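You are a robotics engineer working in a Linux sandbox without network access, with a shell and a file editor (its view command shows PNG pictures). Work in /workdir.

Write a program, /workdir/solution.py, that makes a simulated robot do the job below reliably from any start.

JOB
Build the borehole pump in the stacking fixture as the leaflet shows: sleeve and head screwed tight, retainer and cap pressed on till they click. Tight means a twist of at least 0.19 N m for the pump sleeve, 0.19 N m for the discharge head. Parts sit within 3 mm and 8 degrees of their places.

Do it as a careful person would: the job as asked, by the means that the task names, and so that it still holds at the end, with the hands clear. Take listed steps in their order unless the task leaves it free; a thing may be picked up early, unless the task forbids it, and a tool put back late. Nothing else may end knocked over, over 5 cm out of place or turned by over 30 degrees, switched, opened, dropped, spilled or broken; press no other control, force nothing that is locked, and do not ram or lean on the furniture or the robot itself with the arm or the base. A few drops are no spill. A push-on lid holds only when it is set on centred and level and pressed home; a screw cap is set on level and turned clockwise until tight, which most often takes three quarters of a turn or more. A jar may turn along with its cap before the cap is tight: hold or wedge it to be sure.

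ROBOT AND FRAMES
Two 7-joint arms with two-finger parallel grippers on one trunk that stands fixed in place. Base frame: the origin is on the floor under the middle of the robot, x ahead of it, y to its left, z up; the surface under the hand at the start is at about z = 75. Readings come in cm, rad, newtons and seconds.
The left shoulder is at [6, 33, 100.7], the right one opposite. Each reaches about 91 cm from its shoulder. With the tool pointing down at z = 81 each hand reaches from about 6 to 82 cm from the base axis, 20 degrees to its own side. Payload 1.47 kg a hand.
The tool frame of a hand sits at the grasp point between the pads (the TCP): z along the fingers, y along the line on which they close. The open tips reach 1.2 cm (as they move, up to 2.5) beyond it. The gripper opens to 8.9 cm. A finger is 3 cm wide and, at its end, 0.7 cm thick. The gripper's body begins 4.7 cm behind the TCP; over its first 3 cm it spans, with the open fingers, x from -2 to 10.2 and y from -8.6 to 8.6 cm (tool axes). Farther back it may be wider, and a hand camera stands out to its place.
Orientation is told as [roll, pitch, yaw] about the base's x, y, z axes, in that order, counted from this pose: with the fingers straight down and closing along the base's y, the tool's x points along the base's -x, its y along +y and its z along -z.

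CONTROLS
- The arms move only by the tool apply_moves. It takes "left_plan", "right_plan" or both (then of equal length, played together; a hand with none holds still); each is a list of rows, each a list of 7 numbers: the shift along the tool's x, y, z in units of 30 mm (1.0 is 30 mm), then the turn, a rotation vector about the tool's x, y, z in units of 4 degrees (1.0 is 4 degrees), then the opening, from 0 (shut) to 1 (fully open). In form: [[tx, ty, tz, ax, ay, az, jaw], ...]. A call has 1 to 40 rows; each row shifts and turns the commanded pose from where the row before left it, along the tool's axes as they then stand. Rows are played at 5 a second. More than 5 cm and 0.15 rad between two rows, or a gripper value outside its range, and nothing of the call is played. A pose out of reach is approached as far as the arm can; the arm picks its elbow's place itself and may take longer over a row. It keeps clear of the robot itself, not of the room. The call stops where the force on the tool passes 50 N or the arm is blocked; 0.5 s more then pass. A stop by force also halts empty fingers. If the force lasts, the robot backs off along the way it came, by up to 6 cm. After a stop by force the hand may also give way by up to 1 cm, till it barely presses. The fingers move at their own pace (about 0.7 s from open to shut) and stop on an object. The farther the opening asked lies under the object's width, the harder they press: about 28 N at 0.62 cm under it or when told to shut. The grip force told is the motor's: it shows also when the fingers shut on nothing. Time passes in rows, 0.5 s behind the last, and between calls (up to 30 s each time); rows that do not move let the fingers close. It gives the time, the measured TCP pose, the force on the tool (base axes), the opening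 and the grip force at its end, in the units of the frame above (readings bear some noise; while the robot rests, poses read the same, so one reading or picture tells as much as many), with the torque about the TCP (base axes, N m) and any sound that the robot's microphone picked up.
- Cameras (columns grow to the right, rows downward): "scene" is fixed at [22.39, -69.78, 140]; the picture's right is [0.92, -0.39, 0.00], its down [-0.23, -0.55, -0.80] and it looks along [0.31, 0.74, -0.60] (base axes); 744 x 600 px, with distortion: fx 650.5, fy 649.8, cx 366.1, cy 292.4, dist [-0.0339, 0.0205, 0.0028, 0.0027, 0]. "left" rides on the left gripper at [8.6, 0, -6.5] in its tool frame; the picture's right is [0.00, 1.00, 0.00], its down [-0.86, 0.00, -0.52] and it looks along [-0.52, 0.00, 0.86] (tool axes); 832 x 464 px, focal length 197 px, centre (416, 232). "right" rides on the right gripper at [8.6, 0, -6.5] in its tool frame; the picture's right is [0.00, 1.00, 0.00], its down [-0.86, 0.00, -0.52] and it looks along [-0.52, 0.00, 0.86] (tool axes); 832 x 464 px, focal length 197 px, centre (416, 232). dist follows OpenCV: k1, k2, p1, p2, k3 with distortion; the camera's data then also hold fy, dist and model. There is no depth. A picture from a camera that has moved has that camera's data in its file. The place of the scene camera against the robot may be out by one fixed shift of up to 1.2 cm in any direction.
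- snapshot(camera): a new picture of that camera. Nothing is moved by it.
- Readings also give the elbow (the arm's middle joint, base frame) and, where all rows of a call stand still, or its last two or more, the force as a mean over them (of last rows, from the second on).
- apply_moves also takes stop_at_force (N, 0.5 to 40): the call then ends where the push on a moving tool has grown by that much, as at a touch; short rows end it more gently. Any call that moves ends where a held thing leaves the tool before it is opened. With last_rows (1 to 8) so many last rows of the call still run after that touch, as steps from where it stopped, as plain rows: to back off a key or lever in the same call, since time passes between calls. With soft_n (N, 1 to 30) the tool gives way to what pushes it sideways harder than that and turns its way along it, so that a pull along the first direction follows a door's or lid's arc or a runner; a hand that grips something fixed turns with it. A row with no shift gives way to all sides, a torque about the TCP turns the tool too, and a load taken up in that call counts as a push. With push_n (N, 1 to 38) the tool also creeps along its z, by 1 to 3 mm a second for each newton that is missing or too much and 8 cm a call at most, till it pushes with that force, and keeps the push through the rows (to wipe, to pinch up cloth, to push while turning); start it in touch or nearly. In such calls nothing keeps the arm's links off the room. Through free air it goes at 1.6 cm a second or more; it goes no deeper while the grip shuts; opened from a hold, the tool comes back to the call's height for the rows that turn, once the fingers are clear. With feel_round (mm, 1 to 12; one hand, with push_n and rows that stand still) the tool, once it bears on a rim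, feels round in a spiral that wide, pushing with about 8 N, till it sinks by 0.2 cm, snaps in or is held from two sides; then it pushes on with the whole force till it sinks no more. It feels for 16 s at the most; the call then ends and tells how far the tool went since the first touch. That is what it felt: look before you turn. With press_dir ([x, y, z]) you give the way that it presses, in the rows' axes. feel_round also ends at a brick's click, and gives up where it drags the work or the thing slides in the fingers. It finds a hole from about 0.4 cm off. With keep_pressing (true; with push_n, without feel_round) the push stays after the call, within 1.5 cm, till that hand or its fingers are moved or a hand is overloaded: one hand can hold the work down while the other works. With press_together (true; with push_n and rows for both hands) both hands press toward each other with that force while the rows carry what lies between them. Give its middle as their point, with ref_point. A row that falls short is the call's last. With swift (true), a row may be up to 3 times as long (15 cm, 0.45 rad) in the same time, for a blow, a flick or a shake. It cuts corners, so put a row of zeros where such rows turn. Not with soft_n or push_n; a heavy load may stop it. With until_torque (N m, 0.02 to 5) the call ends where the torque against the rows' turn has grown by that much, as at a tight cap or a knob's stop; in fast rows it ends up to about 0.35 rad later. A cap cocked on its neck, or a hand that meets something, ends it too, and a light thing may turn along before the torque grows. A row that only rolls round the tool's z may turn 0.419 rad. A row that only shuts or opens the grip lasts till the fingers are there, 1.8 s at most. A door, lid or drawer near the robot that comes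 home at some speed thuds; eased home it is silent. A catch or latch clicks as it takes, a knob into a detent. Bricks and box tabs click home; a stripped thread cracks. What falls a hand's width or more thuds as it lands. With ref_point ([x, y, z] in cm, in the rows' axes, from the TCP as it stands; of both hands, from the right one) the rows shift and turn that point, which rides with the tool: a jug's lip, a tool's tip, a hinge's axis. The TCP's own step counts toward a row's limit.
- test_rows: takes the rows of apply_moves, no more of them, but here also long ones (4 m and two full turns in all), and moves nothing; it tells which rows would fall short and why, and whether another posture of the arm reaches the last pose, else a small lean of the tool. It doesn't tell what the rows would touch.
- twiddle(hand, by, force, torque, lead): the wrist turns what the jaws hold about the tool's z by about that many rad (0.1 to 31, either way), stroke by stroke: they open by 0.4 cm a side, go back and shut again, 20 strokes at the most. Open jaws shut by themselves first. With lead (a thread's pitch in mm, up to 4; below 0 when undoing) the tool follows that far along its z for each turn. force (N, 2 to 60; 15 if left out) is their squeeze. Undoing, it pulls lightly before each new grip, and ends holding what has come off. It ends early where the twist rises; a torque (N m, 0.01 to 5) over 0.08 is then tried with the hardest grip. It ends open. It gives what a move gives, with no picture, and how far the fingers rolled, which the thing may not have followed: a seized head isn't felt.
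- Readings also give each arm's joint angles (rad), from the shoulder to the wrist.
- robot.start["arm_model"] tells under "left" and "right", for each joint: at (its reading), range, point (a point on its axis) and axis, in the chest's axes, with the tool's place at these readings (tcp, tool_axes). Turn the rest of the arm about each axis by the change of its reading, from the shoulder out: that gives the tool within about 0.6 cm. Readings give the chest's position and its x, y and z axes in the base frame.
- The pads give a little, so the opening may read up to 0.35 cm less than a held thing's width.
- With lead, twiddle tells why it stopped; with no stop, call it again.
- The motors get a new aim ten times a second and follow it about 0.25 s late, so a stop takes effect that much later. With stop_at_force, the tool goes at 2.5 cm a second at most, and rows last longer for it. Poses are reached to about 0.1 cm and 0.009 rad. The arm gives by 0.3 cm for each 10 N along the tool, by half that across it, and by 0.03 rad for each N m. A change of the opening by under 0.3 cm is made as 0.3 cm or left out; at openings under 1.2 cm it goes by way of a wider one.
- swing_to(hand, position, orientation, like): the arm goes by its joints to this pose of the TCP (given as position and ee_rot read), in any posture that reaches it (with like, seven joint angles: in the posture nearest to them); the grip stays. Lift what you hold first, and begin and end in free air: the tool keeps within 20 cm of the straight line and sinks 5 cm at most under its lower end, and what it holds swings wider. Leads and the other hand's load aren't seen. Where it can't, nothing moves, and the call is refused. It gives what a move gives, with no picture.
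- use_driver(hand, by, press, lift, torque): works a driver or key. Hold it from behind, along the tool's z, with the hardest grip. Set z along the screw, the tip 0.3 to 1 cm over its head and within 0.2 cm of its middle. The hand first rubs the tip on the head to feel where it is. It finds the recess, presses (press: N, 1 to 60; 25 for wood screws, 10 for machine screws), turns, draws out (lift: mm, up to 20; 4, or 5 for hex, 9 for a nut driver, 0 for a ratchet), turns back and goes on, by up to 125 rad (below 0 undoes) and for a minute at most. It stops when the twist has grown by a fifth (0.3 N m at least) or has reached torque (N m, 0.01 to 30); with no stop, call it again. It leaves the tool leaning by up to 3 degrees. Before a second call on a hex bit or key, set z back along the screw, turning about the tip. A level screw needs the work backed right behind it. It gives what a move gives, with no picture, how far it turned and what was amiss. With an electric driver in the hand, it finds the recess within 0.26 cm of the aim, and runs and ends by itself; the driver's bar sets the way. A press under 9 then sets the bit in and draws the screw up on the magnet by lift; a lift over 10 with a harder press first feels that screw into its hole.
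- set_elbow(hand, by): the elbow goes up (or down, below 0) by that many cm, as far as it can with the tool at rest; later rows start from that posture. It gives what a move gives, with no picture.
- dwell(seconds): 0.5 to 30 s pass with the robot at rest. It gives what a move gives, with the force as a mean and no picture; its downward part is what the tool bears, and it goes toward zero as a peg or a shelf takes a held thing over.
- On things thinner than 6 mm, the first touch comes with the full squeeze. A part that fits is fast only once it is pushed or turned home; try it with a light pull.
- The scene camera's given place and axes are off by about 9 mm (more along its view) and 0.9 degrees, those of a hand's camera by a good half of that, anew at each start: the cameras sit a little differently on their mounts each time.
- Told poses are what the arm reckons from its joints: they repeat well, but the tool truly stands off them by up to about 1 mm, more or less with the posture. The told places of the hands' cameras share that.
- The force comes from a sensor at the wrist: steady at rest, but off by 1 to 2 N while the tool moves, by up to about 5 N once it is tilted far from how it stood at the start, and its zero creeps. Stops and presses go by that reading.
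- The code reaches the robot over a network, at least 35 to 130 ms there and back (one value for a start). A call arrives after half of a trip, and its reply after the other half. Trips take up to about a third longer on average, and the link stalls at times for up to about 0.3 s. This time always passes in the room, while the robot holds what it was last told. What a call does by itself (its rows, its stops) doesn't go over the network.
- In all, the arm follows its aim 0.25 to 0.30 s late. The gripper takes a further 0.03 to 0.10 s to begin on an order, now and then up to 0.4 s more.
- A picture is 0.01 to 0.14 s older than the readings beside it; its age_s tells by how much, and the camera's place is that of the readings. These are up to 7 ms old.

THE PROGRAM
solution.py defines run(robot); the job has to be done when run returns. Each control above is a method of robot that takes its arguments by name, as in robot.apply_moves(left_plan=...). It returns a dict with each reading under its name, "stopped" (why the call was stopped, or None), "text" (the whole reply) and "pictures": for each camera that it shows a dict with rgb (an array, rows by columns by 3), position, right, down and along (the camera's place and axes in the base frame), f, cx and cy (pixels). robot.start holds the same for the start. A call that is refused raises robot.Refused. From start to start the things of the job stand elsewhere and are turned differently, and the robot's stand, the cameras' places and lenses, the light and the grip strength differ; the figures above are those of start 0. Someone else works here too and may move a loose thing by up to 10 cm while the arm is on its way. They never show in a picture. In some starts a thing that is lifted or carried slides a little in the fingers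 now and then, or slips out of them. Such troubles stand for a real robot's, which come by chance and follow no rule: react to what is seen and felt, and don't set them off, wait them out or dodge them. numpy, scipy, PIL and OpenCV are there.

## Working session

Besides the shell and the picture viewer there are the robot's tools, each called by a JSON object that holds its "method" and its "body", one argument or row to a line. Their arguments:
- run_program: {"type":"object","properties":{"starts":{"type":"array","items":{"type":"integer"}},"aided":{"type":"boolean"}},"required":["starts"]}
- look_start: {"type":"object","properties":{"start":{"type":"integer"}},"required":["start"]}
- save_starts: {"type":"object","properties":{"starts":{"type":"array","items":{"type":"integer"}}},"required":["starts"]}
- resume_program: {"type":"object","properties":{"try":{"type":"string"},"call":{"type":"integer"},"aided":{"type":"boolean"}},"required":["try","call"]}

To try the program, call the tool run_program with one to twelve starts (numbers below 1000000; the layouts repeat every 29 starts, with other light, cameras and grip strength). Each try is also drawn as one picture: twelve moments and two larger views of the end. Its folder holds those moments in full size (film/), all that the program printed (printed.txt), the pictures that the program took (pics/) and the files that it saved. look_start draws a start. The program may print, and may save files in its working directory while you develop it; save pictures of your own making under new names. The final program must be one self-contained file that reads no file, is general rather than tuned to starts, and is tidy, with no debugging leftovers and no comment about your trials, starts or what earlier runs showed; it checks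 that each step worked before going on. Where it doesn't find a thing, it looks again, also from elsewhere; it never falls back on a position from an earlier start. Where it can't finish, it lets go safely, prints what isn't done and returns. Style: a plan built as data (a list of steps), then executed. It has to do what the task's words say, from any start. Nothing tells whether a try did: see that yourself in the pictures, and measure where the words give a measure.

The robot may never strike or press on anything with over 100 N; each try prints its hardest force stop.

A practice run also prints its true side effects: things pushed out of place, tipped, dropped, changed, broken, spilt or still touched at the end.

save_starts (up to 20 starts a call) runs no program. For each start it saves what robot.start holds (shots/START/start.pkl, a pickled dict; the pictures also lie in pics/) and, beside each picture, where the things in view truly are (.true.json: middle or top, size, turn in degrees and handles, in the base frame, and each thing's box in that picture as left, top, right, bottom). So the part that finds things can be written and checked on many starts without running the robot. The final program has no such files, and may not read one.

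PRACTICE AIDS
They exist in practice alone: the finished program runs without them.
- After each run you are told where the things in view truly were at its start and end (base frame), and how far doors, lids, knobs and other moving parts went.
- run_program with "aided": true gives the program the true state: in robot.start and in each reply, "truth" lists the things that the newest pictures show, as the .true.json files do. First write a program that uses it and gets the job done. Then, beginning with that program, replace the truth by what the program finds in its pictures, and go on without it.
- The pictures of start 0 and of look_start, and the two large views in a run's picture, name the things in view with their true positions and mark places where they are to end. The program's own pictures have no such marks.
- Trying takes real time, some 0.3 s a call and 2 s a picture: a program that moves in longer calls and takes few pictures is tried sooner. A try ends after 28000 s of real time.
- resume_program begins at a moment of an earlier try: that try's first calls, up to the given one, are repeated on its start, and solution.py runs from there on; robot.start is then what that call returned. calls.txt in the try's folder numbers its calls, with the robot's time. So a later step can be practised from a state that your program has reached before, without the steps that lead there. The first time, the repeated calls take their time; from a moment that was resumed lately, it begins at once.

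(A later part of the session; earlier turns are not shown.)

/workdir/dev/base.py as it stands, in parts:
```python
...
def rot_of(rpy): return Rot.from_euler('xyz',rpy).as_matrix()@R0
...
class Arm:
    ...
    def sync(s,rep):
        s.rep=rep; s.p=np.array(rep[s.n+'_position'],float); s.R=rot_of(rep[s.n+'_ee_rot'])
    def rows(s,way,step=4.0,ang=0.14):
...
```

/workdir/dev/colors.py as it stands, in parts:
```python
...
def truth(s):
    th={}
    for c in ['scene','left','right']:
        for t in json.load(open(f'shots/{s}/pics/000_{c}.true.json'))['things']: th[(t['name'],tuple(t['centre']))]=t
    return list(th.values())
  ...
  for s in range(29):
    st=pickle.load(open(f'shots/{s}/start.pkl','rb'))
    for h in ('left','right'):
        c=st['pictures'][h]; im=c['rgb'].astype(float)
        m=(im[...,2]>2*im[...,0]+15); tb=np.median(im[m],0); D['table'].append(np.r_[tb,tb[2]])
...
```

```bash
cd /workdir; mkdir -p src; cat > src/a_head.py <<'E'
"""Builds the borehole pump in the stacking fixture, in the order of the leaflet.

Lengths are in cm and angles in rad, unless a name or comment says otherwise.
"""
from dataclasses import dataclass, field

import cv2
import numpy as np
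from scipy import ndimage, optimize
from scipy.spatial.transform import Rotation

BENCH_Z = 75.0
UP = np.array([0.0, 0.0, 1.0])
TOOL_DOWN = np.diag([-1.0, 1.0, -1.0])
FULL_GAP = 8.9
LEAFLET_WIDTH, LEAFLET_SLANT, LEAFLET_LEAN = 42.0, 29.7, np.radians(30)
PLATE = (11.0, 13.0, 1.0)
SLEEVE_RADIUS, SLEEVE_LENGTH = 2.7, 13.4


def turn(rotvec):
    return cv2.Rodrigues(np.asarray(rotvec, float))[0]


def rotvec_of(matrix):
    return Rotation.from_matrix(matrix).as_rotvec()


def heading(angle):
    angle = np.asarray(angle, float)
    return np.stack([np.cos(angle), np.sin(angle), np.zeros_like(angle)], -1)


def wrap(angle, period=2 * np.pi):
    return (angle + period / 2) % period - period / 2


def ramp(value, zero, one):
    return np.clip((value - zero) / (one - zero), 0.0, 1.0)


def tip_reach(gap):
    """How far the fingertips reach beyond the TCP at this opening."""
    return float(np.interp(gap, [0, 2.0, 3.5, 5.3, 7.0, FULL_GAP], [2.48, 2.5, 2.42, 2.18, 1.82, 1.2]))


def box_corners(xs, ys, zs):
    return np.array([[x, y, z] for x in xs for y in ys for z in zs], float)

E
cat > src/b_view.py <<'E'

# ---------------------------------------------------------------- pictures

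class View:
    """One picture of a hand camera, with the tool pose it was taken from."""

    def __init__(self, picture, tool_pos, tool_rot, gap, mount):
        self.rgb = picture["rgb"].astype(np.float32)
        self.told_pos = np.array(picture["position"], float)
        self.told_axes = np.array([picture[k] for k in ("right", "down", "along")], float)
        self.f, self.centre = picture["f"], np.array([picture["cx"], picture["cy"]])
        self.tool_pos, self.tool_rot, self.gap = tool_pos, tool_rot, gap
        self.mount = mount
        self._colours = None

    def camera(self, mount=None):
        """Place and axes of the camera, with the error of its mount (shift, rotation vector) taken out."""
        mount = self.mount if mount is None else mount
        return self.told_pos + mount[:3] @ self.told_axes, turn(mount[3:6]) @ self.told_axes

    def project(self, points, mount=None):
        pos, axes = self.camera(mount)
        local = (np.asarray(points, float) - pos) @ axes.T
        return self.centre - 0.5 + self.f * local[..., :2] / np.maximum(local[..., 2:], 0.5)

    def sample(self, image, pixels, outside=0.0):
        pixels = np.asarray(pixels, np.float32)
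        flat = pixels.reshape(-1, pixels.shape[-2], 2) if pixels.ndim > 2 else pixels[None]
        out = cv2.remap(image, flat, None, cv2.INTER_LINEAR, borderValue=outside)
        return out.reshape(pixels.shape[:-1] + image.shape[2:])

    def paint(self, mask, points, value=0, grow=0):
        """Fills the outline of a convex body in a mask."""
        hull = cv2.convexHull(np.clip(self.project(points), -4000, 4000).round().astype(np.int32))
        cv2.fillConvexPoly(mask, hull, value)
        if grow:
            cv2.polylines(mask, [hull], True, value, 2 * grow + 1)

    def free_mask(self, grow):
        """1 where the picture is not covered by the hand itself."""
        mask = np.ones(self.rgb.shape[:2], np.float32)
        half, tip = self.gap / 2, tip_reach(self.gap)
        bodies = [box_corners((-2.3, 2.3), (-5.2, 5.2), (-8, -4.5))]
        for side in (-1, 1):
            pad = box_corners((-1.5, 1.5), (side * half, side * (half + 0.7)), (tip - 3.9, tip))
            back = box_corners((-1.0, 1.0), (side * (half + 1.4),), (tip - 3.9, tip - 0.9))
            link = box_corners((-1.4, 1.4), (side * half, side * (half + 1.8)), (tip - 4.8, tip - 3.8))
            root = box_corners((-1.4, 1.4), (side * 1.4, side * (half + 4.8)), (-6.5, -4.8))
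            bodies += [np.vstack([pad, back]), np.vstack([link, root])]
        for body in bodies:
            self.paint(mask, self.tool_pos + body @ self.tool_rot.T, 0, grow)
        return mask

    @property
    def colours(self):
        """How much each pixel belongs to each colour class, from 0 to 1."""
        if self._colours is None:
            red, green, blue = cv2.split(cv2.GaussianBlur(self.rgb, (0, 0), 0.6))
            on_bench = (blue > 1.8 * red + 15) & (blue > green)
            unit = np.median(blue[on_bench]) if on_bench.sum() > 2000 else 115.0
            value = np.maximum(np.maximum(red, green), blue) / unit
            cool = (blue - red) / (blue + red + 20)
            leafy = (green - red) / (green + red + 20)
            bluish = (blue - green) / (blue + green + 20)
            neutral = ramp(cool, 0.32, 0.2) * ramp(cool, -0.26, -0.17) * ramp(leafy, 0.3, 0.2)
            classes = {
                "bench": ramp(cool, 0.2, 0.34) * ramp(bluish, -0.1, 0.0),
                "red": ramp(leafy, -0.22, -0.34),
                "green": ramp(leafy, 0.12, 0.26) * ramp(bluish, -0.04, -0.14),
                "yellow": ramp(bluish, -0.17, -0.28) * ramp(leafy, 0.16, 0.06) * ramp(leafy, -0.32, -0.22),
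                "wood": ramp(cool, -0.06, -0.15) * ramp(bluish, -0.33, -0.24) * ramp(leafy, -0.3, -0.2)
                * ramp(leafy, -0.01, -0.06) * ramp(value, 1.8, 1.5),
                "black": ramp(value, 0.58, 0.42) * ramp(cool, 0.36, 0.22) * ramp(cool, -0.3, -0.18),
                "grey": ramp(cool, 0.36, 0.24) * ramp(cool, -0.16, -0.08) * ramp(value, 0.3, 0.45)
                * ramp(value, 1.45, 1.1),
                "steel": neutral * ramp(value, 0.35, 0.6),
                "white": neutral * ramp(value, 0.7, 1.1),
            }
            self._colours = {name: share.astype(np.float32) for name, share in classes.items()}
        return self._colours

E
cat > src/c_survey.py <<'E'

# ---------------------------------------------------------------- finding things on the bench

@dataclass
class Leaflet:
    """The leaning leaflet: the middle of its foot, and the heading along which it leans back."""
    foot: np.ndarray
    yaw: float

    def points(self, across, up):
        back, side = heading(self.yaw), heading(self.yaw + np.pi / 2)
        slant = back * np.sin(LEAFLET_LEAN) + UP * np.cos(LEAFLET_LEAN)
        return self.foot + np.multiply.outer(across, side) + np.multiply.outer(up, slant)

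    def corners(self):
        half = LEAFLET_WIDTH / 2
        face = self.points(np.array([-half, half, -half, half]), np.array([0, 0, LEAFLET_SLANT, LEAFLET_SLANT]))
        return np.vstack([face, face[:2] + 19 * heading(self.yaw)])


def find_leaflet(views):
    """Fits the white sheet's lower and side edges. Returns the leaflet and the share of them that was found."""
    half = LEAFLET_WIDTH / 2
    across, up = np.linspace(-half + 1, half - 1, 21), np.linspace(1, 22, 10)
    layers = [(v, v.colours["white"], v.free_mask(14)) for v in views]

    def score(poses, step):
        inner, outer = [], []
        for x, y, yaw in poses:
            sheet = Leaflet(np.array([x, y, BENCH_Z + 0.2]), yaw)
            for store, d in ((inner, step), (outer, -step)):
                store.append(np.vstack([sheet.points(across, np.full(21, d)),
                                        sheet.points(np.full(10, half - d), up),
                                        sheet.points(np.full(10, d - half), up)]))
        total, count = 0.0, 8.0
        for view, white, free in layers:
            a, b = view.project(np.array(inner)), view.project(np.array(outer))
            seen = view.sample(free, a) * view.sample(free, b)
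            total = total + ((view.sample(white, a) - view.sample(white, b)) * seen).sum(1)
            count = count + seen.sum(1)
        return total / count

    def grid(centre, spans, steps):
        axes = [c + np.arange(-s, s + 1e-6, d) for c, s, d in zip(centre, spans, steps)]
        return np.stack(np.meshgrid(*axes), -1).reshape(-1, 3)

    best = np.array([68.0, 0.0, 0.0])
    for spans, steps, step in (((26, 36, 0.3), (2, 3, 0.1), 2.0), ((2.4, 3.2, 0.1), (0.6, 0.8, 0.025), 0.9),
                               ((0.6, 0.8, 0.025), (0.2, 0.2, 0.008), 0.5)):
        poses = grid(best, spans, steps)
        scores = score(poses, step)
        best = poses[scores.argmax()]
    return Leaflet(np.array([best[0], best[1], BENCH_Z + 0.2]), best[2]), scores.max()


def ring(radius, z, count=12):
    return radius * heading(np.arange(count) * 2 * np.pi / count) + z * UP


def outline_pairs(low, high):
    """Pairs of points around a body of which at least one shows what lies beside it, from any side."""
    return np.stack([low, high], 1)


def round_pattern(inside, outside):
    """inside: (colour, radius, height) rings that show that colour; outside: (radius, height) of foot and top."""
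    rings = [(colour, ring(r, z)) for colour, r, z in inside]
    return rings, outline_pairs(ring(*outside[0]), ring(*outside[1]))


def sleeve_pattern(yaw):
    along, side = heading(yaw), heading(yaw + np.pi / 2)
    grid = np.array([a * along + b * side for a in np.linspace(-6, 6, 7) for b in (-1.9, 0, 1.9)])
    edge = np.array([a * along + b * side for a in np.linspace(-5, 5, 5) for b in (-3.6, 3.6)]
                    + [a * along + b * side for a in (-7.6, 7.6) for b in (-1, 0, 1)])
    return [("steel", grid + 2.7 * UP), ("white", grid[1::3] + 4.5 * UP)], outline_pairs(edge + UP, edge + 4.4 * UP)


def fixture_pattern():
    grid = box_corners(np.linspace(-4.7, 4.7, 6), np.linspace(-5.7, 5.7, 7), [1.0])
    edge = np.vstack([box_corners((-6.4, 6.4), np.linspace(-5, 5, 5), [0]),
                      box_corners(np.linspace(-4, 4, 5), (-7.4, 7.4), [0])])
    return [("grey", grid)], outline_pairs(edge, edge + UP)


PATTERNS = {
    "cap": round_pattern([("red", 0.6, 1.3), ("red", 1.7, 0.8)], [(2.8, 0), (2.8, 1.3)]),
    "retainer": round_pattern([("green", 1.1, 1.8), ("green", 1.45, 1.3)], [(2.2, 0.4), (2.4, 1.8)]),
    "bearing": round_pattern([("yellow", 2.2, 0.7), ("yellow", 2.2, 1.1), ("yellow", 0.7, 1.4)],
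                             [(3.0, 0), (3.0, 1.3)]),
    "head": round_pattern([("yellow", 1.7, 5.0), ("yellow", 1.7, 4.0), ("yellow", 2.4, 2.8)], [(3.4, 1.5), (2.7, 5)]),
    "shaft": round_pattern([("wood", 1.4, 2.2), ("wood", 1.8, 1.0), ("wood", 2.6, 0.6)], [(4.6, 0), (4.6, 0.6)]),
    "diffuser": round_pattern([("black", 1.3, 2.3), ("black", 2.0, 2.3), ("black", 2.0, 0.8)], [(3.0, 0), (3.0, 2.4)]),
    "housing": round_pattern([("white", 1.5, 5.6), ("white", 2.0, 5.6), ("steel", 2.4, 4.4), ("steel", 2.2, 2.4)],
                             [(3.4, 1.2), (3.4, 5.2)]),
    "impeller": round_pattern([("white", 1.6, 0.9), ("white", 1.35, 0.9), ("steel", 0.7, 2.0)], [(2.6, 0), (2.6, 1)]),
    "poppet": round_pattern([("white", 0.9, 0.9), ("white", 0.3, 2.2), ("white", 0.3, 3.4)], [(1.85, 0.8), (1.2, 3.7)]),
}
SURROUND = {"cap": "red", "retainer": "green", "bearing": "yellow", "head": "yellow", "shaft": "wood",
            "diffuser": "black"}


class Finder:
    """Matches the parts' patterns against some views, on a grid of places over the bench."""
    CELL = 0.4

    def __init__(self, views, low, high, leaflet=None):
        self.views, self.pad = views, int(9 / self.CELL)
        self.xs, self.ys = (np.arange(low[i] - 9, high[i] + 9, self.CELL) for i in (0, 1))
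        self.plane = np.stack(np.meshgrid(self.xs, self.ys, [BENCH_Z], indexing="ij"), -1)[:, :, 0]
        self.free = [v.free_mask(4 if v.mount.any() else 14) for v in views]
        self.taken = [np.zeros_like(f) for f in self.free]
        if leaflet is not None:
            for view, free in zip(views, self.free):
                view.paint(free, leaflet.corners(), 0, 1)
        self.layers = {}

    def explain(self, *bodies):
        """Marks convex bodies as known, so that their pixels count for no other part."""
        for view, taken in zip(self.views, self.taken):
            for body in bodies:
                view.paint(taken, body, 1, 1)
        self.layers = {}

    def layer(self, index, colour, point):
        """What the view shows at this offset from each place of the grid."""
        key = (index, colour, round(point[2], 2))
        if key not in self.layers:
            view, free, taken = self.views[index], self.free[index], self.taken[index]
            if colour == "seen":
                image = free * (1 - 0.6 * taken)
            elif colour == "thing":
                image = free * (1 - taken) * (1 - view.colours["bench"]) * (1 - view.colours["black"])
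            else:
                image = free * (1 - taken) * view.colours[colour]
            self.layers[key] = view.sample(image, view.project(self.plane + point[2] * UP))
        i, j = self.pad + int(round(point[0] / self.CELL)), self.pad + int(round(point[1] / self.CELL))
        return self.layers[key][i:i + len(self.xs) - 2 * self.pad, j:j + len(self.ys) - 2 * self.pad]

    def scores(self, pattern, surround="thing"):
        rings, pairs = pattern
        total, weights = 0.0, 0.02
        for index, view in enumerate(self.views):
            shown = np.mean([np.mean([self.layer(index, c, p) for p in points], 0) for c, points in rings], 0)
            seen = np.mean([np.mean([self.layer(index, "seen", p) for p in points[::2]], 0) for _, points in rings], 0)
            beside = np.mean([np.minimum(self.layer(index, surround, a), self.layer(index, surround, b))
                              for a, b in pairs], 0)
            sight = self.plane[self.pad:-self.pad, self.pad:-self.pad] - view.camera()[0]
            steep = (sight[..., 2] ** 2 / (sight ** 2).sum(-1)) ** 1.5
            weight = steep * ramp(seen, 0.3, 1.0) ** 2
            total = total + weight * (shown / np.maximum(seen, 0.3) - beside)
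            weights = weights + weight
        return total / weights

    def peaks(self, scores, count, apart=3.5):
        """The best places of a score map, as (position, score)."""
        scores, found = ndimage.gaussian_filter(scores, 0.6), []
        places = self.plane[self.pad:-self.pad, self.pad:-self.pad]
        for _ in range(count):
            best = np.unravel_index(scores.argmax(), scores.shape)
            found.append((places[best].copy(), float(scores[best])))
            scores[np.linalg.norm(places - places[best], axis=-1) < apart] = -1
        return found

    def find(self, kind, count=1):
        """The best matches of a kind of part, as (position of its foot, score, yaw)."""
        if kind == "sleeve":
            trials = [self.peaks(self.scores(sleeve_pattern(yaw)), 1)[0] + (yaw,)
                      for yaw in np.radians(np.arange(0, 180, 7.5))]
            return [max(trials, key=lambda t: t[1])]
        pattern = fixture_pattern() if kind == "fixture" else PATTERNS[kind]
        surround = "grey" if kind == "fixture" else SURROUND.get(kind, "thing")
        return [peak + (0.0,) for peak in self.peaks(self.scores(pattern, surround), count)]


HULLS = {
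    "cap": [[(2.15, 0), (2.15, 1.3)]], "retainer": [[(1.8, 0.3), (1.8, 1.8)]], "bearing": [[(2.4, 0), (2.4, 1.3)]],
    "head": [[(2.5, 0), (2.8, 2), (2.8, 2.8), (2, 5)]], "diffuser": [[(2.4, 0), (2.4, 2.4)]],
    "shaft": [[(3.4, 0), (3.4, 0.6), (1.9, 2.4)], [(0.65, 2), (0.65, 14.4)]],
    "housing": [[(2.5, 0), (2.8, 1.2), (2.8, 4.4), (2.4, 5.6)]],
    "impeller": [[(2, 0), (2, 1), (0.8, 2.4)]], "poppet": [[(1.35, 0.3), (1.35, 1), (0.6, 3.7)]],
}


def hulls(kind, pos, yaw=0.0):
    """Convex bodies that cover a thing on the bench."""
    if kind == "fixture":
        return [pos + box_corners((-5.5, 5.5), (-6.5, 6.5), (0, 1)), pos + np.vstack([ring(3.8, 1), ring(3.8, 2.2)])]
    if kind == "sleeve":
        ends = np.vstack([ring(SLEEVE_RADIUS, z) for z in (-SLEEVE_LENGTH / 2, SLEEVE_LENGTH / 2)])
        return [pos + SLEEVE_RADIUS * UP + ends @ (turn(yaw * UP) @ turn([0, np.pi / 2, 0])).T]
    return [pos + np.vstack([ring(r, z) for r, z in body]) for body in HULLS[kind]]


SEARCH_ORDER = (("cap", 1), ("retainer", 1), ("head", 1), ("bearing", 1), ("shaft", 1), ("diffuser", 4),
                ("sleeve", 1), ("housing", 1), ("impeller", 4), ("poppet", 1))

E
cat > dev/t_survey.py <<'E'
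import sys,time; sys.path.insert(0,'dev')
exec(''.join(open('src/'+f).read() for f in ('a_head.py','b_view.py','c_survey.py')))
from base import rot_of,pickle
from colors import truth
import collections
S=collections.defaultdict(list); FIX={}
for s in (map(int,sys.argv[1:]) if len(sys.argv)>1 else range(29)):
    t0=time.time()
    st=pickle.load(open(f'shots/{s}/start.pkl','rb'))
    vs=[View(st['pictures'][h],np.array(st[h+'_position']),rot_of(st[h+'_ee_rot']),8.88,np.zeros(6)) for h in ('left','right')]
    lf,q=find_leaflet(vs)
    F=Finder(vs,(30,-25),(80,35),lf); fx=F.find('fixture',2); p=fx[0][0]; FIX[s]=(p,lf.foot,lf.yaw)
    msg=f'{s} fix {p[:2].round(1)} {fx[0][1]:.2f}/{fx[1][1]:.2f} leaf {(lf.foot-p)[:2].round(1)} {np.degrees(lf.yaw):.0f} q{q:.2f}'
    F=Finder(vs,p-[26,55,0],p+[28,55,0],lf); F.explain(*hulls('fixture',p))
    T=truth(s)
    for k,n in SEARCH_ORDER:
        r=F.find(k,n+1)
        tt=np.array([t['centre'][:2] for t in T if t['name'].endswith(k)])
        for pos,sc,yaw in r[:n]:
            e=np.linalg.norm(tt-pos[:2],axis=1).min()
            if e>2: msg+=f' | BAD {k} {pos[:2].round(0)} {sc:.2f}'
            else: S[k].append(sc)
            if sc>0.3: F.explain(*hulls(k,pos,yaw))
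        if len(r)>n: S[k+'2'].append(r[n][1])
    print(msg,'%.1fs'%(time.time()-t0))
for k,v in S.items(): print(k,np.percentile(v,[0,10,50,90,100]).round(2))
if len(FIX)==29: pickle.dump(FIX,open('dev/fix.pkl','wb'))
E
python3 dev/t_survey.py
```

```text
0 fix [53. 10.] 0.91/0.45 leaf [14.4  0.2] -1 q0.80 | BAD sleeve [28. 60.] 0.71 | BAD impeller [27. 51.] 0.65 4.2s
1 fix [52.6 14.8] 0.93/0.45 leaf [15.2  0.2] 0 q0.55 4.3s
2 fix [43.   4.8] 0.92/0.46 leaf [  9.6 -12.2] -2 q0.78 | BAD impeller [ 59. -34.] 0.71 | BAD poppet [18. 58.] 0.52 4.0s
3 fix [43.4 -0. ] 0.93/0.45 leaf [14.   1.4] 3 q0.68 | BAD housing [38. 36.] 0.48 | BAD impeller [58. 24.] 0.63 3.8s
4 fix [63.4 10.4] 0.90/0.62 leaf [14.6 -2. ] 2 q0.68 | BAD impeller [ 59. -35.] 0.70 | BAD poppet [73. 34.] 0.70 3.6s
5 fix [62.6  4. ] 0.85/0.57 leaf [16.6 -2.6] 6 q0.61 | BAD head [59. 21.] 0.51 | BAD bearing [ 67. -43.] 0.46 | BAD impeller [ 44. -11.] 0.72 | BAD impeller [70. 40.] 0.55 | BAD poppet [54. 27.] 0.42 3.3s
6 fix [52.6 -0.4] 0.86/0.43 leaf [15.6 -5.8] 8 q0.68 | BAD diffuser [ 27. -23.] 0.39 | BAD impeller [ 53. -42.] 0.68 | BAD poppet [ 28. -36.] 0.78 3.4s
7 fix [42.2  0.4] 0.89/0.46 leaf [17.2 -6.2] -7 q0.73 | BAD head [32. 31.] 0.71 | BAD bearing [ 46. -18.] 0.62 3.1s
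8 fix [53. 10.] 0.85/0.47 leaf [15.8 -2. ] 3 q0.61 3.3s
9 fix [48.2 -0.4] 0.84/0.45 leaf [15.8 -6.6] 7 q0.78 | BAD impeller [ 54. -19.] 0.66 | BAD poppet [ 22. -34.] 0.57 3.2s
10 fix [43.4 15.2] 0.96/0.47 leaf [15.4 -1.8] 2 q0.83 3.3s
11 fix [47.8 -0.4] 0.81/0.44 leaf [14.8  0.4] -0 q0.61 | BAD impeller [ 58. -27.] 0.48 | BAD poppet [ 22. -53.] 0.63 3.5s
12 fix [57.8  0.4] 0.74/0.46 leaf [15.6 -2.8] 2 q0.57 | BAD housing [64. 26.] 0.60 | BAD impeller [74. 20.] 0.66 | BAD impeller [ 52. -37.] 0.65 | BAD poppet [78. 22.] 0.59 4.1s
13 fix [58.2  4.4] 0.84/0.46 leaf [17.4 -0.2] 7 q0.72 | BAD cap [ 32. -51.] 0.00 | BAD retainer [ 67. -37.] 0.85 4.4s
14 fix [53. 10.] 0.91/0.48 leaf [14.  -0.4] 2 q0.72 4.2s
15 fix [43.4  0.4] 0.93/0.43 leaf [10.2 -9.8] -10 q0.80 4.0s
16 fix [43.  -0.4] 0.87/0.47 leaf [15.2 -0.4] -0 q0.78 3.5s
17 fix [57.8  9.6] 0.94/0.47 leaf [15.2  0.8] -0 q0.69 | BAD sleeve [ 32. -46.] 0.50 3.8s
18 fix [48.2  0.4] 0.92/0.46 leaf [15.2  0.2] 1 q0.65 | BAD diffuser [ 42. -35.] 0.35 | BAD sleeve [ 42. -43.] 0.93 | BAD poppet [ 22. -22.] 0.82 4.0s
19 fix [57.4  5.2] 0.91/0.45 leaf [14.2  0.4] 1 q0.77 4.0s
20 fix [58.2  9.2] 0.91/0.51 leaf [15.4  0.2] -1 q0.63 | BAD head [63. 45.] 0.55 | BAD bearing [ 61. -38.] 0.47 4.0s
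21 fix [48.2 10. ] 0.90/0.42 leaf [16.2 -2.6] 6 q0.79 | BAD head [35. 35.] 0.69 | BAD bearing [ 65. -22.] 0.62 3.9s
22 fix [47.4 -0. ] 0.91/0.45 leaf [14.4  2. ] -2 q0.70 | BAD housing [ 22. -30.] 0.56 | BAD impeller [ 65. -30.] 0.67 | BAD poppet [62. 39.] 0.53 4.2s
23 fix [52.6 -0. ] 0.82/0.44 leaf [14.2 -3. ] 1 q0.66 4.3s
24 fix [53.4 -5.2] 0.80/0.47 leaf [14.4  3. ] -3 q0.51 | BAD poppet [ 28. -58.] 0.64 4.4s
25 fix [42.6  9.6] 0.66/0.43 leaf [14.8  0.8] 1 q0.75 | BAD impeller [ 50. -16.] 0.60 | BAD impeller [ 70. -30.] 0.49 | BAD poppet [ 58. -11.] 0.67 4.2s
26 fix [57.8  0.4] 0.91/0.51 leaf [ 16.8 -12. ] 2 q0.73 | BAD diffuser [ 63. -38.] 0.77 | BAD impeller [42. -9.] 0.75 | BAD poppet [66. -4.] 0.55 4.2s
27 fix [63. 10.] 0.84/0.47 leaf [16.4 -2.4] 6 q0.63 | BAD head [66. 45.] 0.57 | BAD bearing [ 65. -30.] 0.48 | BAD housing [56. 30.] 0.48 | BAD impeller [54. -1.] 0.67 | BAD poppet [ 82. -14.] 0.61 4.3s
28 fix [53.4 -0. ] 0.87/0.46 leaf [14.6  0. ] 4 q0.68 | BAD impeller [ 44. -37.] 0.71 | BAD poppet [75. 24.] 0.75 4.2s
cap [0.67 0.77 0.9  0.94 0.94]
cap2 [0.   0.   0.02 0.17 0.21]
retainer [0.7  0.75 0.85 0.91 0.94]
retainer2 [0.   0.01 0.04 0.13 0.23]
head [0.59 0.62 0.72 0.78 0.8 ]
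head2 [0.4  0.46 0.56 0.64 0.73]
bearing [0.54 0.6  0.7  0.76 0.81]
bearing2 [0.03 0.05 0.09 0.22 0.35]
shaft [0.64 0.77 0.84 0.88 0.9 ]
shaft2 [0.22 0.24 0.3  0.35 0.39]
diffuser [0.26 0.68 0.81 0.87 0.9 ]
diffuser2 [0.13 0.16 0.28 0.53 0.74]
housing [0.66 0.69 0.81 0.85 0.89]
housing2 [0.41 0.44 0.52 0.6  0.68]
impeller [0.53 0.65 0.76 0.82 0.85]
impeller2 [0.22 0.42 0.62 0.68 0.71]
poppet [0.65 0.78 0.85 0.89 0.9 ]
poppet2 [0.29 0.32 0.5  0.77 0.8 ]
sleeve [0.74 0.76 0.9  0.95 0.97]
```

```bash
cd /workdir; cat > src/e_motion.py <<'E'

# ---------------------------------------------------------------- arms and clearance

class Trouble(Exception):
    """A step cannot be finished."""


def attitude(yaw, lean=0.0):
    """Tool axes: pointing down, leant toward the camera's side by lean, then turned about the vertical."""
    return turn(yaw * UP) @ turn([0, -lean, 0]) @ TOOL_DOWN


def yaw_of(rot):
    return float(np.arctan2(-rot[0, 1], rot[1, 1]))


class Chain:
    """The kinematics of one arm."""

    def __init__(self, start, name):
        model = start["arm_model"][name]
        axes, origin = np.array(start["chest axes"]), np.array(start["chest position"])
        self.zero, self.range = np.array(model["at"]), np.array(model["range"])
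        self.points, self.axes = np.array(model["point"]) @ axes + origin, np.array(model["axis"]) @ axes
        self.axes /= np.linalg.norm(self.axes, axis=1, keepdims=True)
        self.tcp = np.array(model["tcp"]) @ axes + origin
        self.rot = Rotation.from_matrix((np.array(model["tool_axes"]) @ axes).T).as_matrix()
        self.side = 1 if name == "left" else -1

    def forward(self, joints):
        rot, shift, points, axes = np.eye(3), np.zeros(3), [], []
        for point, axis, angle in zip(self.points, self.axes, joints - self.zero):
            points.append(rot @ point + shift)
            axes.append(rot @ axis)
            step = turn(axis * angle)
            shift, rot = shift + rot @ (point - step @ point), rot @ step
        return rot @ self.tcp + shift, rot @ self.rot, np.array(points), np.array(axes)

    def bearing(self, pos):
        return float(np.arctan2(*(pos - self.points[0])[1::-1]))

    def twist(self, pos, rot):
        """The tool's yaw against the arm's bearing, from 0 to 2 pi; the wrist cannot pass through 0."""
        return (yaw_of(rot) - self.bearing(pos)) % (2 * np.pi)

    def solve(self, pos, rot):
        """Joint angles for a pose, with the elbow up, or None where the pose is not well within reach."""
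        joints = np.array([-self.side * self.bearing(pos), 0.1, 0, 1.8, 0, 1.2,
                           self.side * (self.twist(pos, rot) - np.pi)])
        for _ in range(40):
            at, at_rot, points, axes = self.forward(joints)
            error = np.r_[(pos - at) / 30, cv2.Rodrigues(rot @ at_rot.T)[0].ravel()]
            if np.abs(error).max() < 2e-3:
                margins = np.minimum(joints - self.range[:, 0], self.range[:, 1] - joints)
                return joints if margins.min() > 0.2 and joints[3] > 0.5 else None
            jacobian = np.vstack([np.cross(axes, at - points).T / 30, axes.T]) * [1, 1, 0.5, 1, 1, 1, 1]
            step = jacobian.T @ np.linalg.solve(jacobian @ jacobian.T + 2e-3 * np.eye(6), error)
            joints = joints + step * [1, 1, 0.5, 1, 1, 1, 1] * min(1, 0.4 / np.abs(step).max())
        return None


def hand_boxes(gap):
    """The gripper, camera and wrist as boxes (low corner, high corner) in the tool's frame."""
    half, tip = gap / 2, tip_reach(gap)
    knuckle = min(half + 5.0, 8.6)
    boxes = [((-1.0, -knuckle, -8.5), (1.0, knuckle, tip - 5.7)), ((-2.4, -5.2, -7.5), (2.4, 5.2, -4.6)),
             ((-3.1, -5.2, -11), (3.1, 5.2, -7.5)), ((-3.8, -5.2, -15), (3.8, 5.2, -11)),
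             ((-5.8, -2.6, -11.7), (-3, 2.6, -7.5)), ((7.2, -1.5, -8.8), (10.2, 1.5, -4.9)),
             ((3, -0.8, -12.6), (8, 0.8, -7.5)), ((-4.5, -4.5, -21), (4.5, 4.5, -15)), ((-7, -7, -31), (7, 7, -21))]
    for low, high in (((-1.5, half, tip - 3.9), (1.5, half + 0.75, tip)),
                      ((-1.0, half, tip - 3.9), (1.0, half + 1.4, tip - 0.9)),
                      ((-1.4, max(half - 1.2, 0.9), tip - 5.7), (1.4, half + 2.6, tip - 3.9))):
        boxes += [(low, high), ((low[0], -high[1], low[2]), (high[0], -low[1], high[2]))]
    return np.array(boxes)


def box_distances(points, boxes):
    """Signed distance from each point to the nearest box."""
    beyond = np.maximum(boxes[:, None, 0] - points, points - boxes[:, None, 1])
    return (np.linalg.norm(np.maximum(beyond, 0), axis=-1) + np.minimum(beyond.max(-1), 0)).min(0)


def clearance(pos, rot, boxes, obstacles):
    """The least distance between boxes that ride with the tool and the obstacle points."""
    local = (obstacles - pos) @ rot
    near = local[np.all((local > boxes[:, 0].min(0) - 4) & (local < boxes[:, 1].max(0) + 4), axis=1)]
    return min(4.0, float(box_distances(near, boxes).min())) if len(near) else 4.0


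def lowest(pos, rot, boxes):
    return float(pos[2] + np.minimum(boxes[:, 0] * rot[2], boxes[:, 1] * rot[2]).sum(1).min())


def column(pos, profile):
    """Obstacle points on a round body, given as (radius, height) from the foot up."""
    points = []
    for (r0, z0), (r1, z1) in zip(profile, profile[1:] + [(0, profile[-1][1])]):
        for share in np.linspace(0, 1, int(np.hypot(r1 - r0, z1 - z0) / 0.9) + 2)[1:]:
            radius = r0 + share * (r1 - r0)
            points.append(ring(radius, z0 + share * (z1 - z0), int(radius * 7) + 4))
    return pos + np.vstack(points)


class Hand:
    """One arm with its gripper and camera. pos and rot are the commanded pose, at and at_rot the measured one."""

    def __init__(self, robot, name):
        self.robot, self.name, self.chain = robot, name, Chain(robot.start, name)
        self.mount = np.zeros(6)
        self.note(robot.start)
        self.pos, self.rot, self.opening = self.at, self.at_rot, FULL_GAP

    def note(self, reply):
        self.reply = reply
        self.at = np.array(reply[self.name + "_position"], float)
        self.at_rot = Rotation.from_euler("xyz", reply[self.name + "_ee_rot"]).as_matrix() @ TOOL_DOWN
        self.gap = reply[self.name + "_finger_gap"]
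        self.force = np.array(reply.get(self.name + "_mean force") or reply[self.name + "_force"], float)
        return reply

    def view_of(self, reply):
        return View(reply["pictures"][self.name], self.at, self.at_rot, self.gap, self.mount)

    def look(self):
        return self.view_of(self.robot.snapshot(camera=self.name))

    def play(self, poses, **options):
        """Plays one row for each pose. Returns why the robot stopped, or None."""
        for first in range(0, len(poses), 40):
            rows = []
            for pos, rot in poses[first:first + 40]:
                rows.append([*((pos - self.pos) @ self.rot / 3.0), *(np.degrees(rotvec_of(self.rot.T @ rot)) / 4),
                             self.opening / FULL_GAP])
                self.pos, self.rot = pos, rot
            reply = self.note(self.robot.apply_moves(**{self.name + "_plan": np.array(rows).tolist()}, **options))
            if reply["stopped"] or np.linalg.norm(self.at - self.pos) > 1.0:
                self.pos, self.rot = self.at, self.at_rot
                return reply["stopped"] or "fell short"
        return None

    def line(self, start, end, step=4.0, turn_step=0.14):
        """Poses along a straight way, turning the way round that the wrist allows."""
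        (p0, r0), (p1, r1) = start, end
        yaw0, yaw1 = yaw_of(r0), yaw_of(r1)
        swing = self.chain.twist(p1, r1) - self.chain.twist(p0, r0) + self.chain.bearing(p1) - self.chain.bearing(p0)
        if abs(swing) > 6.0 and np.linalg.norm(p1 - p0) < 6:
            swing = wrap(swing)
        rest = turn(-yaw0 * UP) @ r0
        tilt = rotvec_of(turn(-yaw1 * UP) @ r1 @ rest.T)
        count = int(max(np.linalg.norm(p1 - p0) / step, np.hypot(swing, np.linalg.norm(tilt)) / turn_step)) + 1
        return [(p0 + s * (p1 - p0), turn((yaw0 + s * swing) * UP) @ turn(s * tilt) @ rest)
                for s in np.linspace(0, 1, count + 1)[1:]]

    def path(self, goals, step=4.0, turn_step=0.14):
        stations = [(self.pos, self.rot)] + list(goals)
        return [pose for a, b in zip(stations, stations[1:]) for pose in self.line(a, b, step, turn_step)]

    def move(self, pos, rot=None, step=4.0, rest=0, **options):
        goal = (np.asarray(pos, float), self.rot if rot is None else rot)
        return self.play(self.path([goal], step) + [goal] * rest, **options)

    def grip(self, opening):
        self.opening = float(np.clip(opening, 0, FULL_GAP))
        return self.play([(self.pos, self.rot)] * 2)

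    def route(self, pos, rot, obstacles, hub, load=None):
        """Stations of a free way to a pose: up, across and down, if need be by way of the hub."""
        boxes = hand_boxes(max(self.gap, self.opening))
        if load is not None:
            boxes = np.vstack([boxes, load])
        start, goal = (self.pos, self.rot), (pos, rot)
        best, best_margin = None, -np.inf
        for vias in ([], [(hub, rot)], [(hub, self.rot), (hub, rot)]):
            floor = max(self.pos[2], pos[2])
            for height in np.arange(floor, max(floor, BENCH_Z + 35) + 1, 2.5):
                level = [(np.array([p[0], p[1], height]), r) for p, r in [start] + vias + [goal]]
                way = [level[0]] + [pose for a, b in zip(level, level[1:]) for pose in self.line(a, b, 2.0)]
                margin = min(min(clearance(p, r, boxes, obstacles), lowest(p, r, boxes) - BENCH_Z) for p, r in way)
                if margin > best_margin and all(self.chain.solve(*pose) is not None for pose in way[::-6]):
                    best, best_margin = level + [goal], margin
                if best_margin > 1.5:
                    return best
        if best_margin < 0.4:
            raise Trouble("no free way for the %s hand" % self.name)
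        return best

E
cat > dev/x_collect.py <<'E'

import pickle
def bench_points(kind,pos,yaw=0):
    if kind=='sleeve':
        c=column(np.zeros(3),[(0,-6.7),(2.7,-6.7),(2.7,6.7)])
        return pos+2.7*UP+c@(turn(yaw*UP)@turn([0,np.pi/2,0])).T
    return np.vstack([column(pos,b) for b in HULLS[kind]])
def run(robot):
    H={n:Hand(robot,n) for n in ('left','right')}
    vs=[h.view_of(robot.start) for h in H.values()]
    lf,q=find_leaflet(vs); F=Finder(vs,(30,-25),(80,35),lf).find('fixture')[0][0]
    T=[(t['name'].split()[-1],np.array(t['centre'][:2]+[75.]),np.radians(t['yaw'])) for t in robot.start['truth']]
    g=np.stack(np.meshgrid(np.linspace(-21,21,29),np.linspace(0,29.7,21)),-1).reshape(-1,2)
    fixed=[lf.points(g[:,0],g[:,1]),F+box_corners(np.linspace(-5.5,5.5,12),np.linspace(-6.5,6.5,14),[1.3]),column(F,[(3.8,1),(3.8,2.2)]),
           F+box_corners(np.linspace(27,45,7),np.linspace(-70,70,48),[58])]
    O=np.vstack(fixed+[bench_points(*t) for t in T])
    hub=F+[-14,0,0]; out=[]
    def go(h,pos,rot):
        st=h.route(np.array(pos,float),rot,O,hub)
        r=h.play(h.path(st)+[st[-1]])
        q=h.chain.solve(np.array(pos,float),rot)
        print(h.name,r,np.round(h.at-h.pos,2),np.round(rotvec_of(h.at_rot@h.rot.T),3),h.reply[h.name+'_joint angles'],None if q is None else q.round(2),h.reply['time_s'])
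    def shot(h,tag):
        r=robot.snapshot(camera=h.name); out.append(dict(tag=tag,hand=h.name,pic=r['pictures'][h.name],pos=h.at,rot=h.at_rot,gap=h.gap,truth=r.get('truth'),joints=h.reply[h.name+'_joint angles']))
    def park(h): go(h,[36,h.chain.side*46,102],attitude(h.chain.side*1.2))
    def ok(h,pos,rot): return h.chain.solve(pos,rot) is not None and min(clearance(pos+z*UP,rot,hand_boxes(8.9),O) for z in (0,4,8,12))>0.8 and lowest(pos,rot,hand_boxes(8.9))>76
    park(H['right'])
    for h in H.values():
        s=h.chain.side
        for cam,yaw in (((-4,36),0.9),((-10,10),0.5)):
            rot=attitude(s*yaw,-0.2); c=F+[cam[0],s*cam[1],35]
            rot=attitude(h.chain.bearing(c)+s*0.8,-0.25)
            go(h,c-rot@[8.6,0,-6.5],rot); shot(h,'survey')
        for tw,lean,d in ((45,0,7),(135,0,7),(225,0,7),(315,0,7),(300,0.4,4),(200,-0.4,6),(90,0.4,4)):
            tw=np.radians(tw if s>0 else 360-tw)
            for dd in (0,2,4,6,8,10,12):
                rot=attitude(h.chain.bearing(F)+tw,lean); pos=F+2.2*UP+(d+dd)*UP-rot[:,2]*0
                if ok(h,pos,rot): go(h,pos,rot); shot(h,'fixture'); break
        done=set()
        for k,p,yaw in sorted(T,key=lambda t:-t[1][0]):
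            if (p[1]-F[1])*s<0 or k in done: continue
            top=max(z for b in HULLS[k] for r,z in b) if k!='sleeve' else 5.4
            got=0
            for lean,dz in ((0,3),(0.5,0.5)):
              for tw in (90,270,135,225,50,310,180):
                rot=attitude(h.chain.bearing(p)+np.radians(tw if s>0 else 360-tw),lean); pos=p+(top+dz)*UP-rot[:,2]*(3*lean)
                if lean and k=='housing': pos=p+4*UP-rot[:,2]*2-heading(yaw_of(rot))*5
                if ok(h,pos,rot):
                    go(h,pos,rot); shot(h,k); got=1
                    if lean==0:
                        p2=pos+heading(yaw_of(rot))*7
                        if ok(h,p2,rot): go(h,p2,rot); shot(h,k)
                    break
            if got: done.add(k)
        park(h)
    pickle.dump(dict(out=out,F=F,leaf=(lf.foot,lf.yaw)),open('out.pkl','wb'))
E
cat src/a_head.py src/b_view.py src/c_survey.py src/e_motion.py dev/x_collect.py > solution.py
```

```text
(no output)
```

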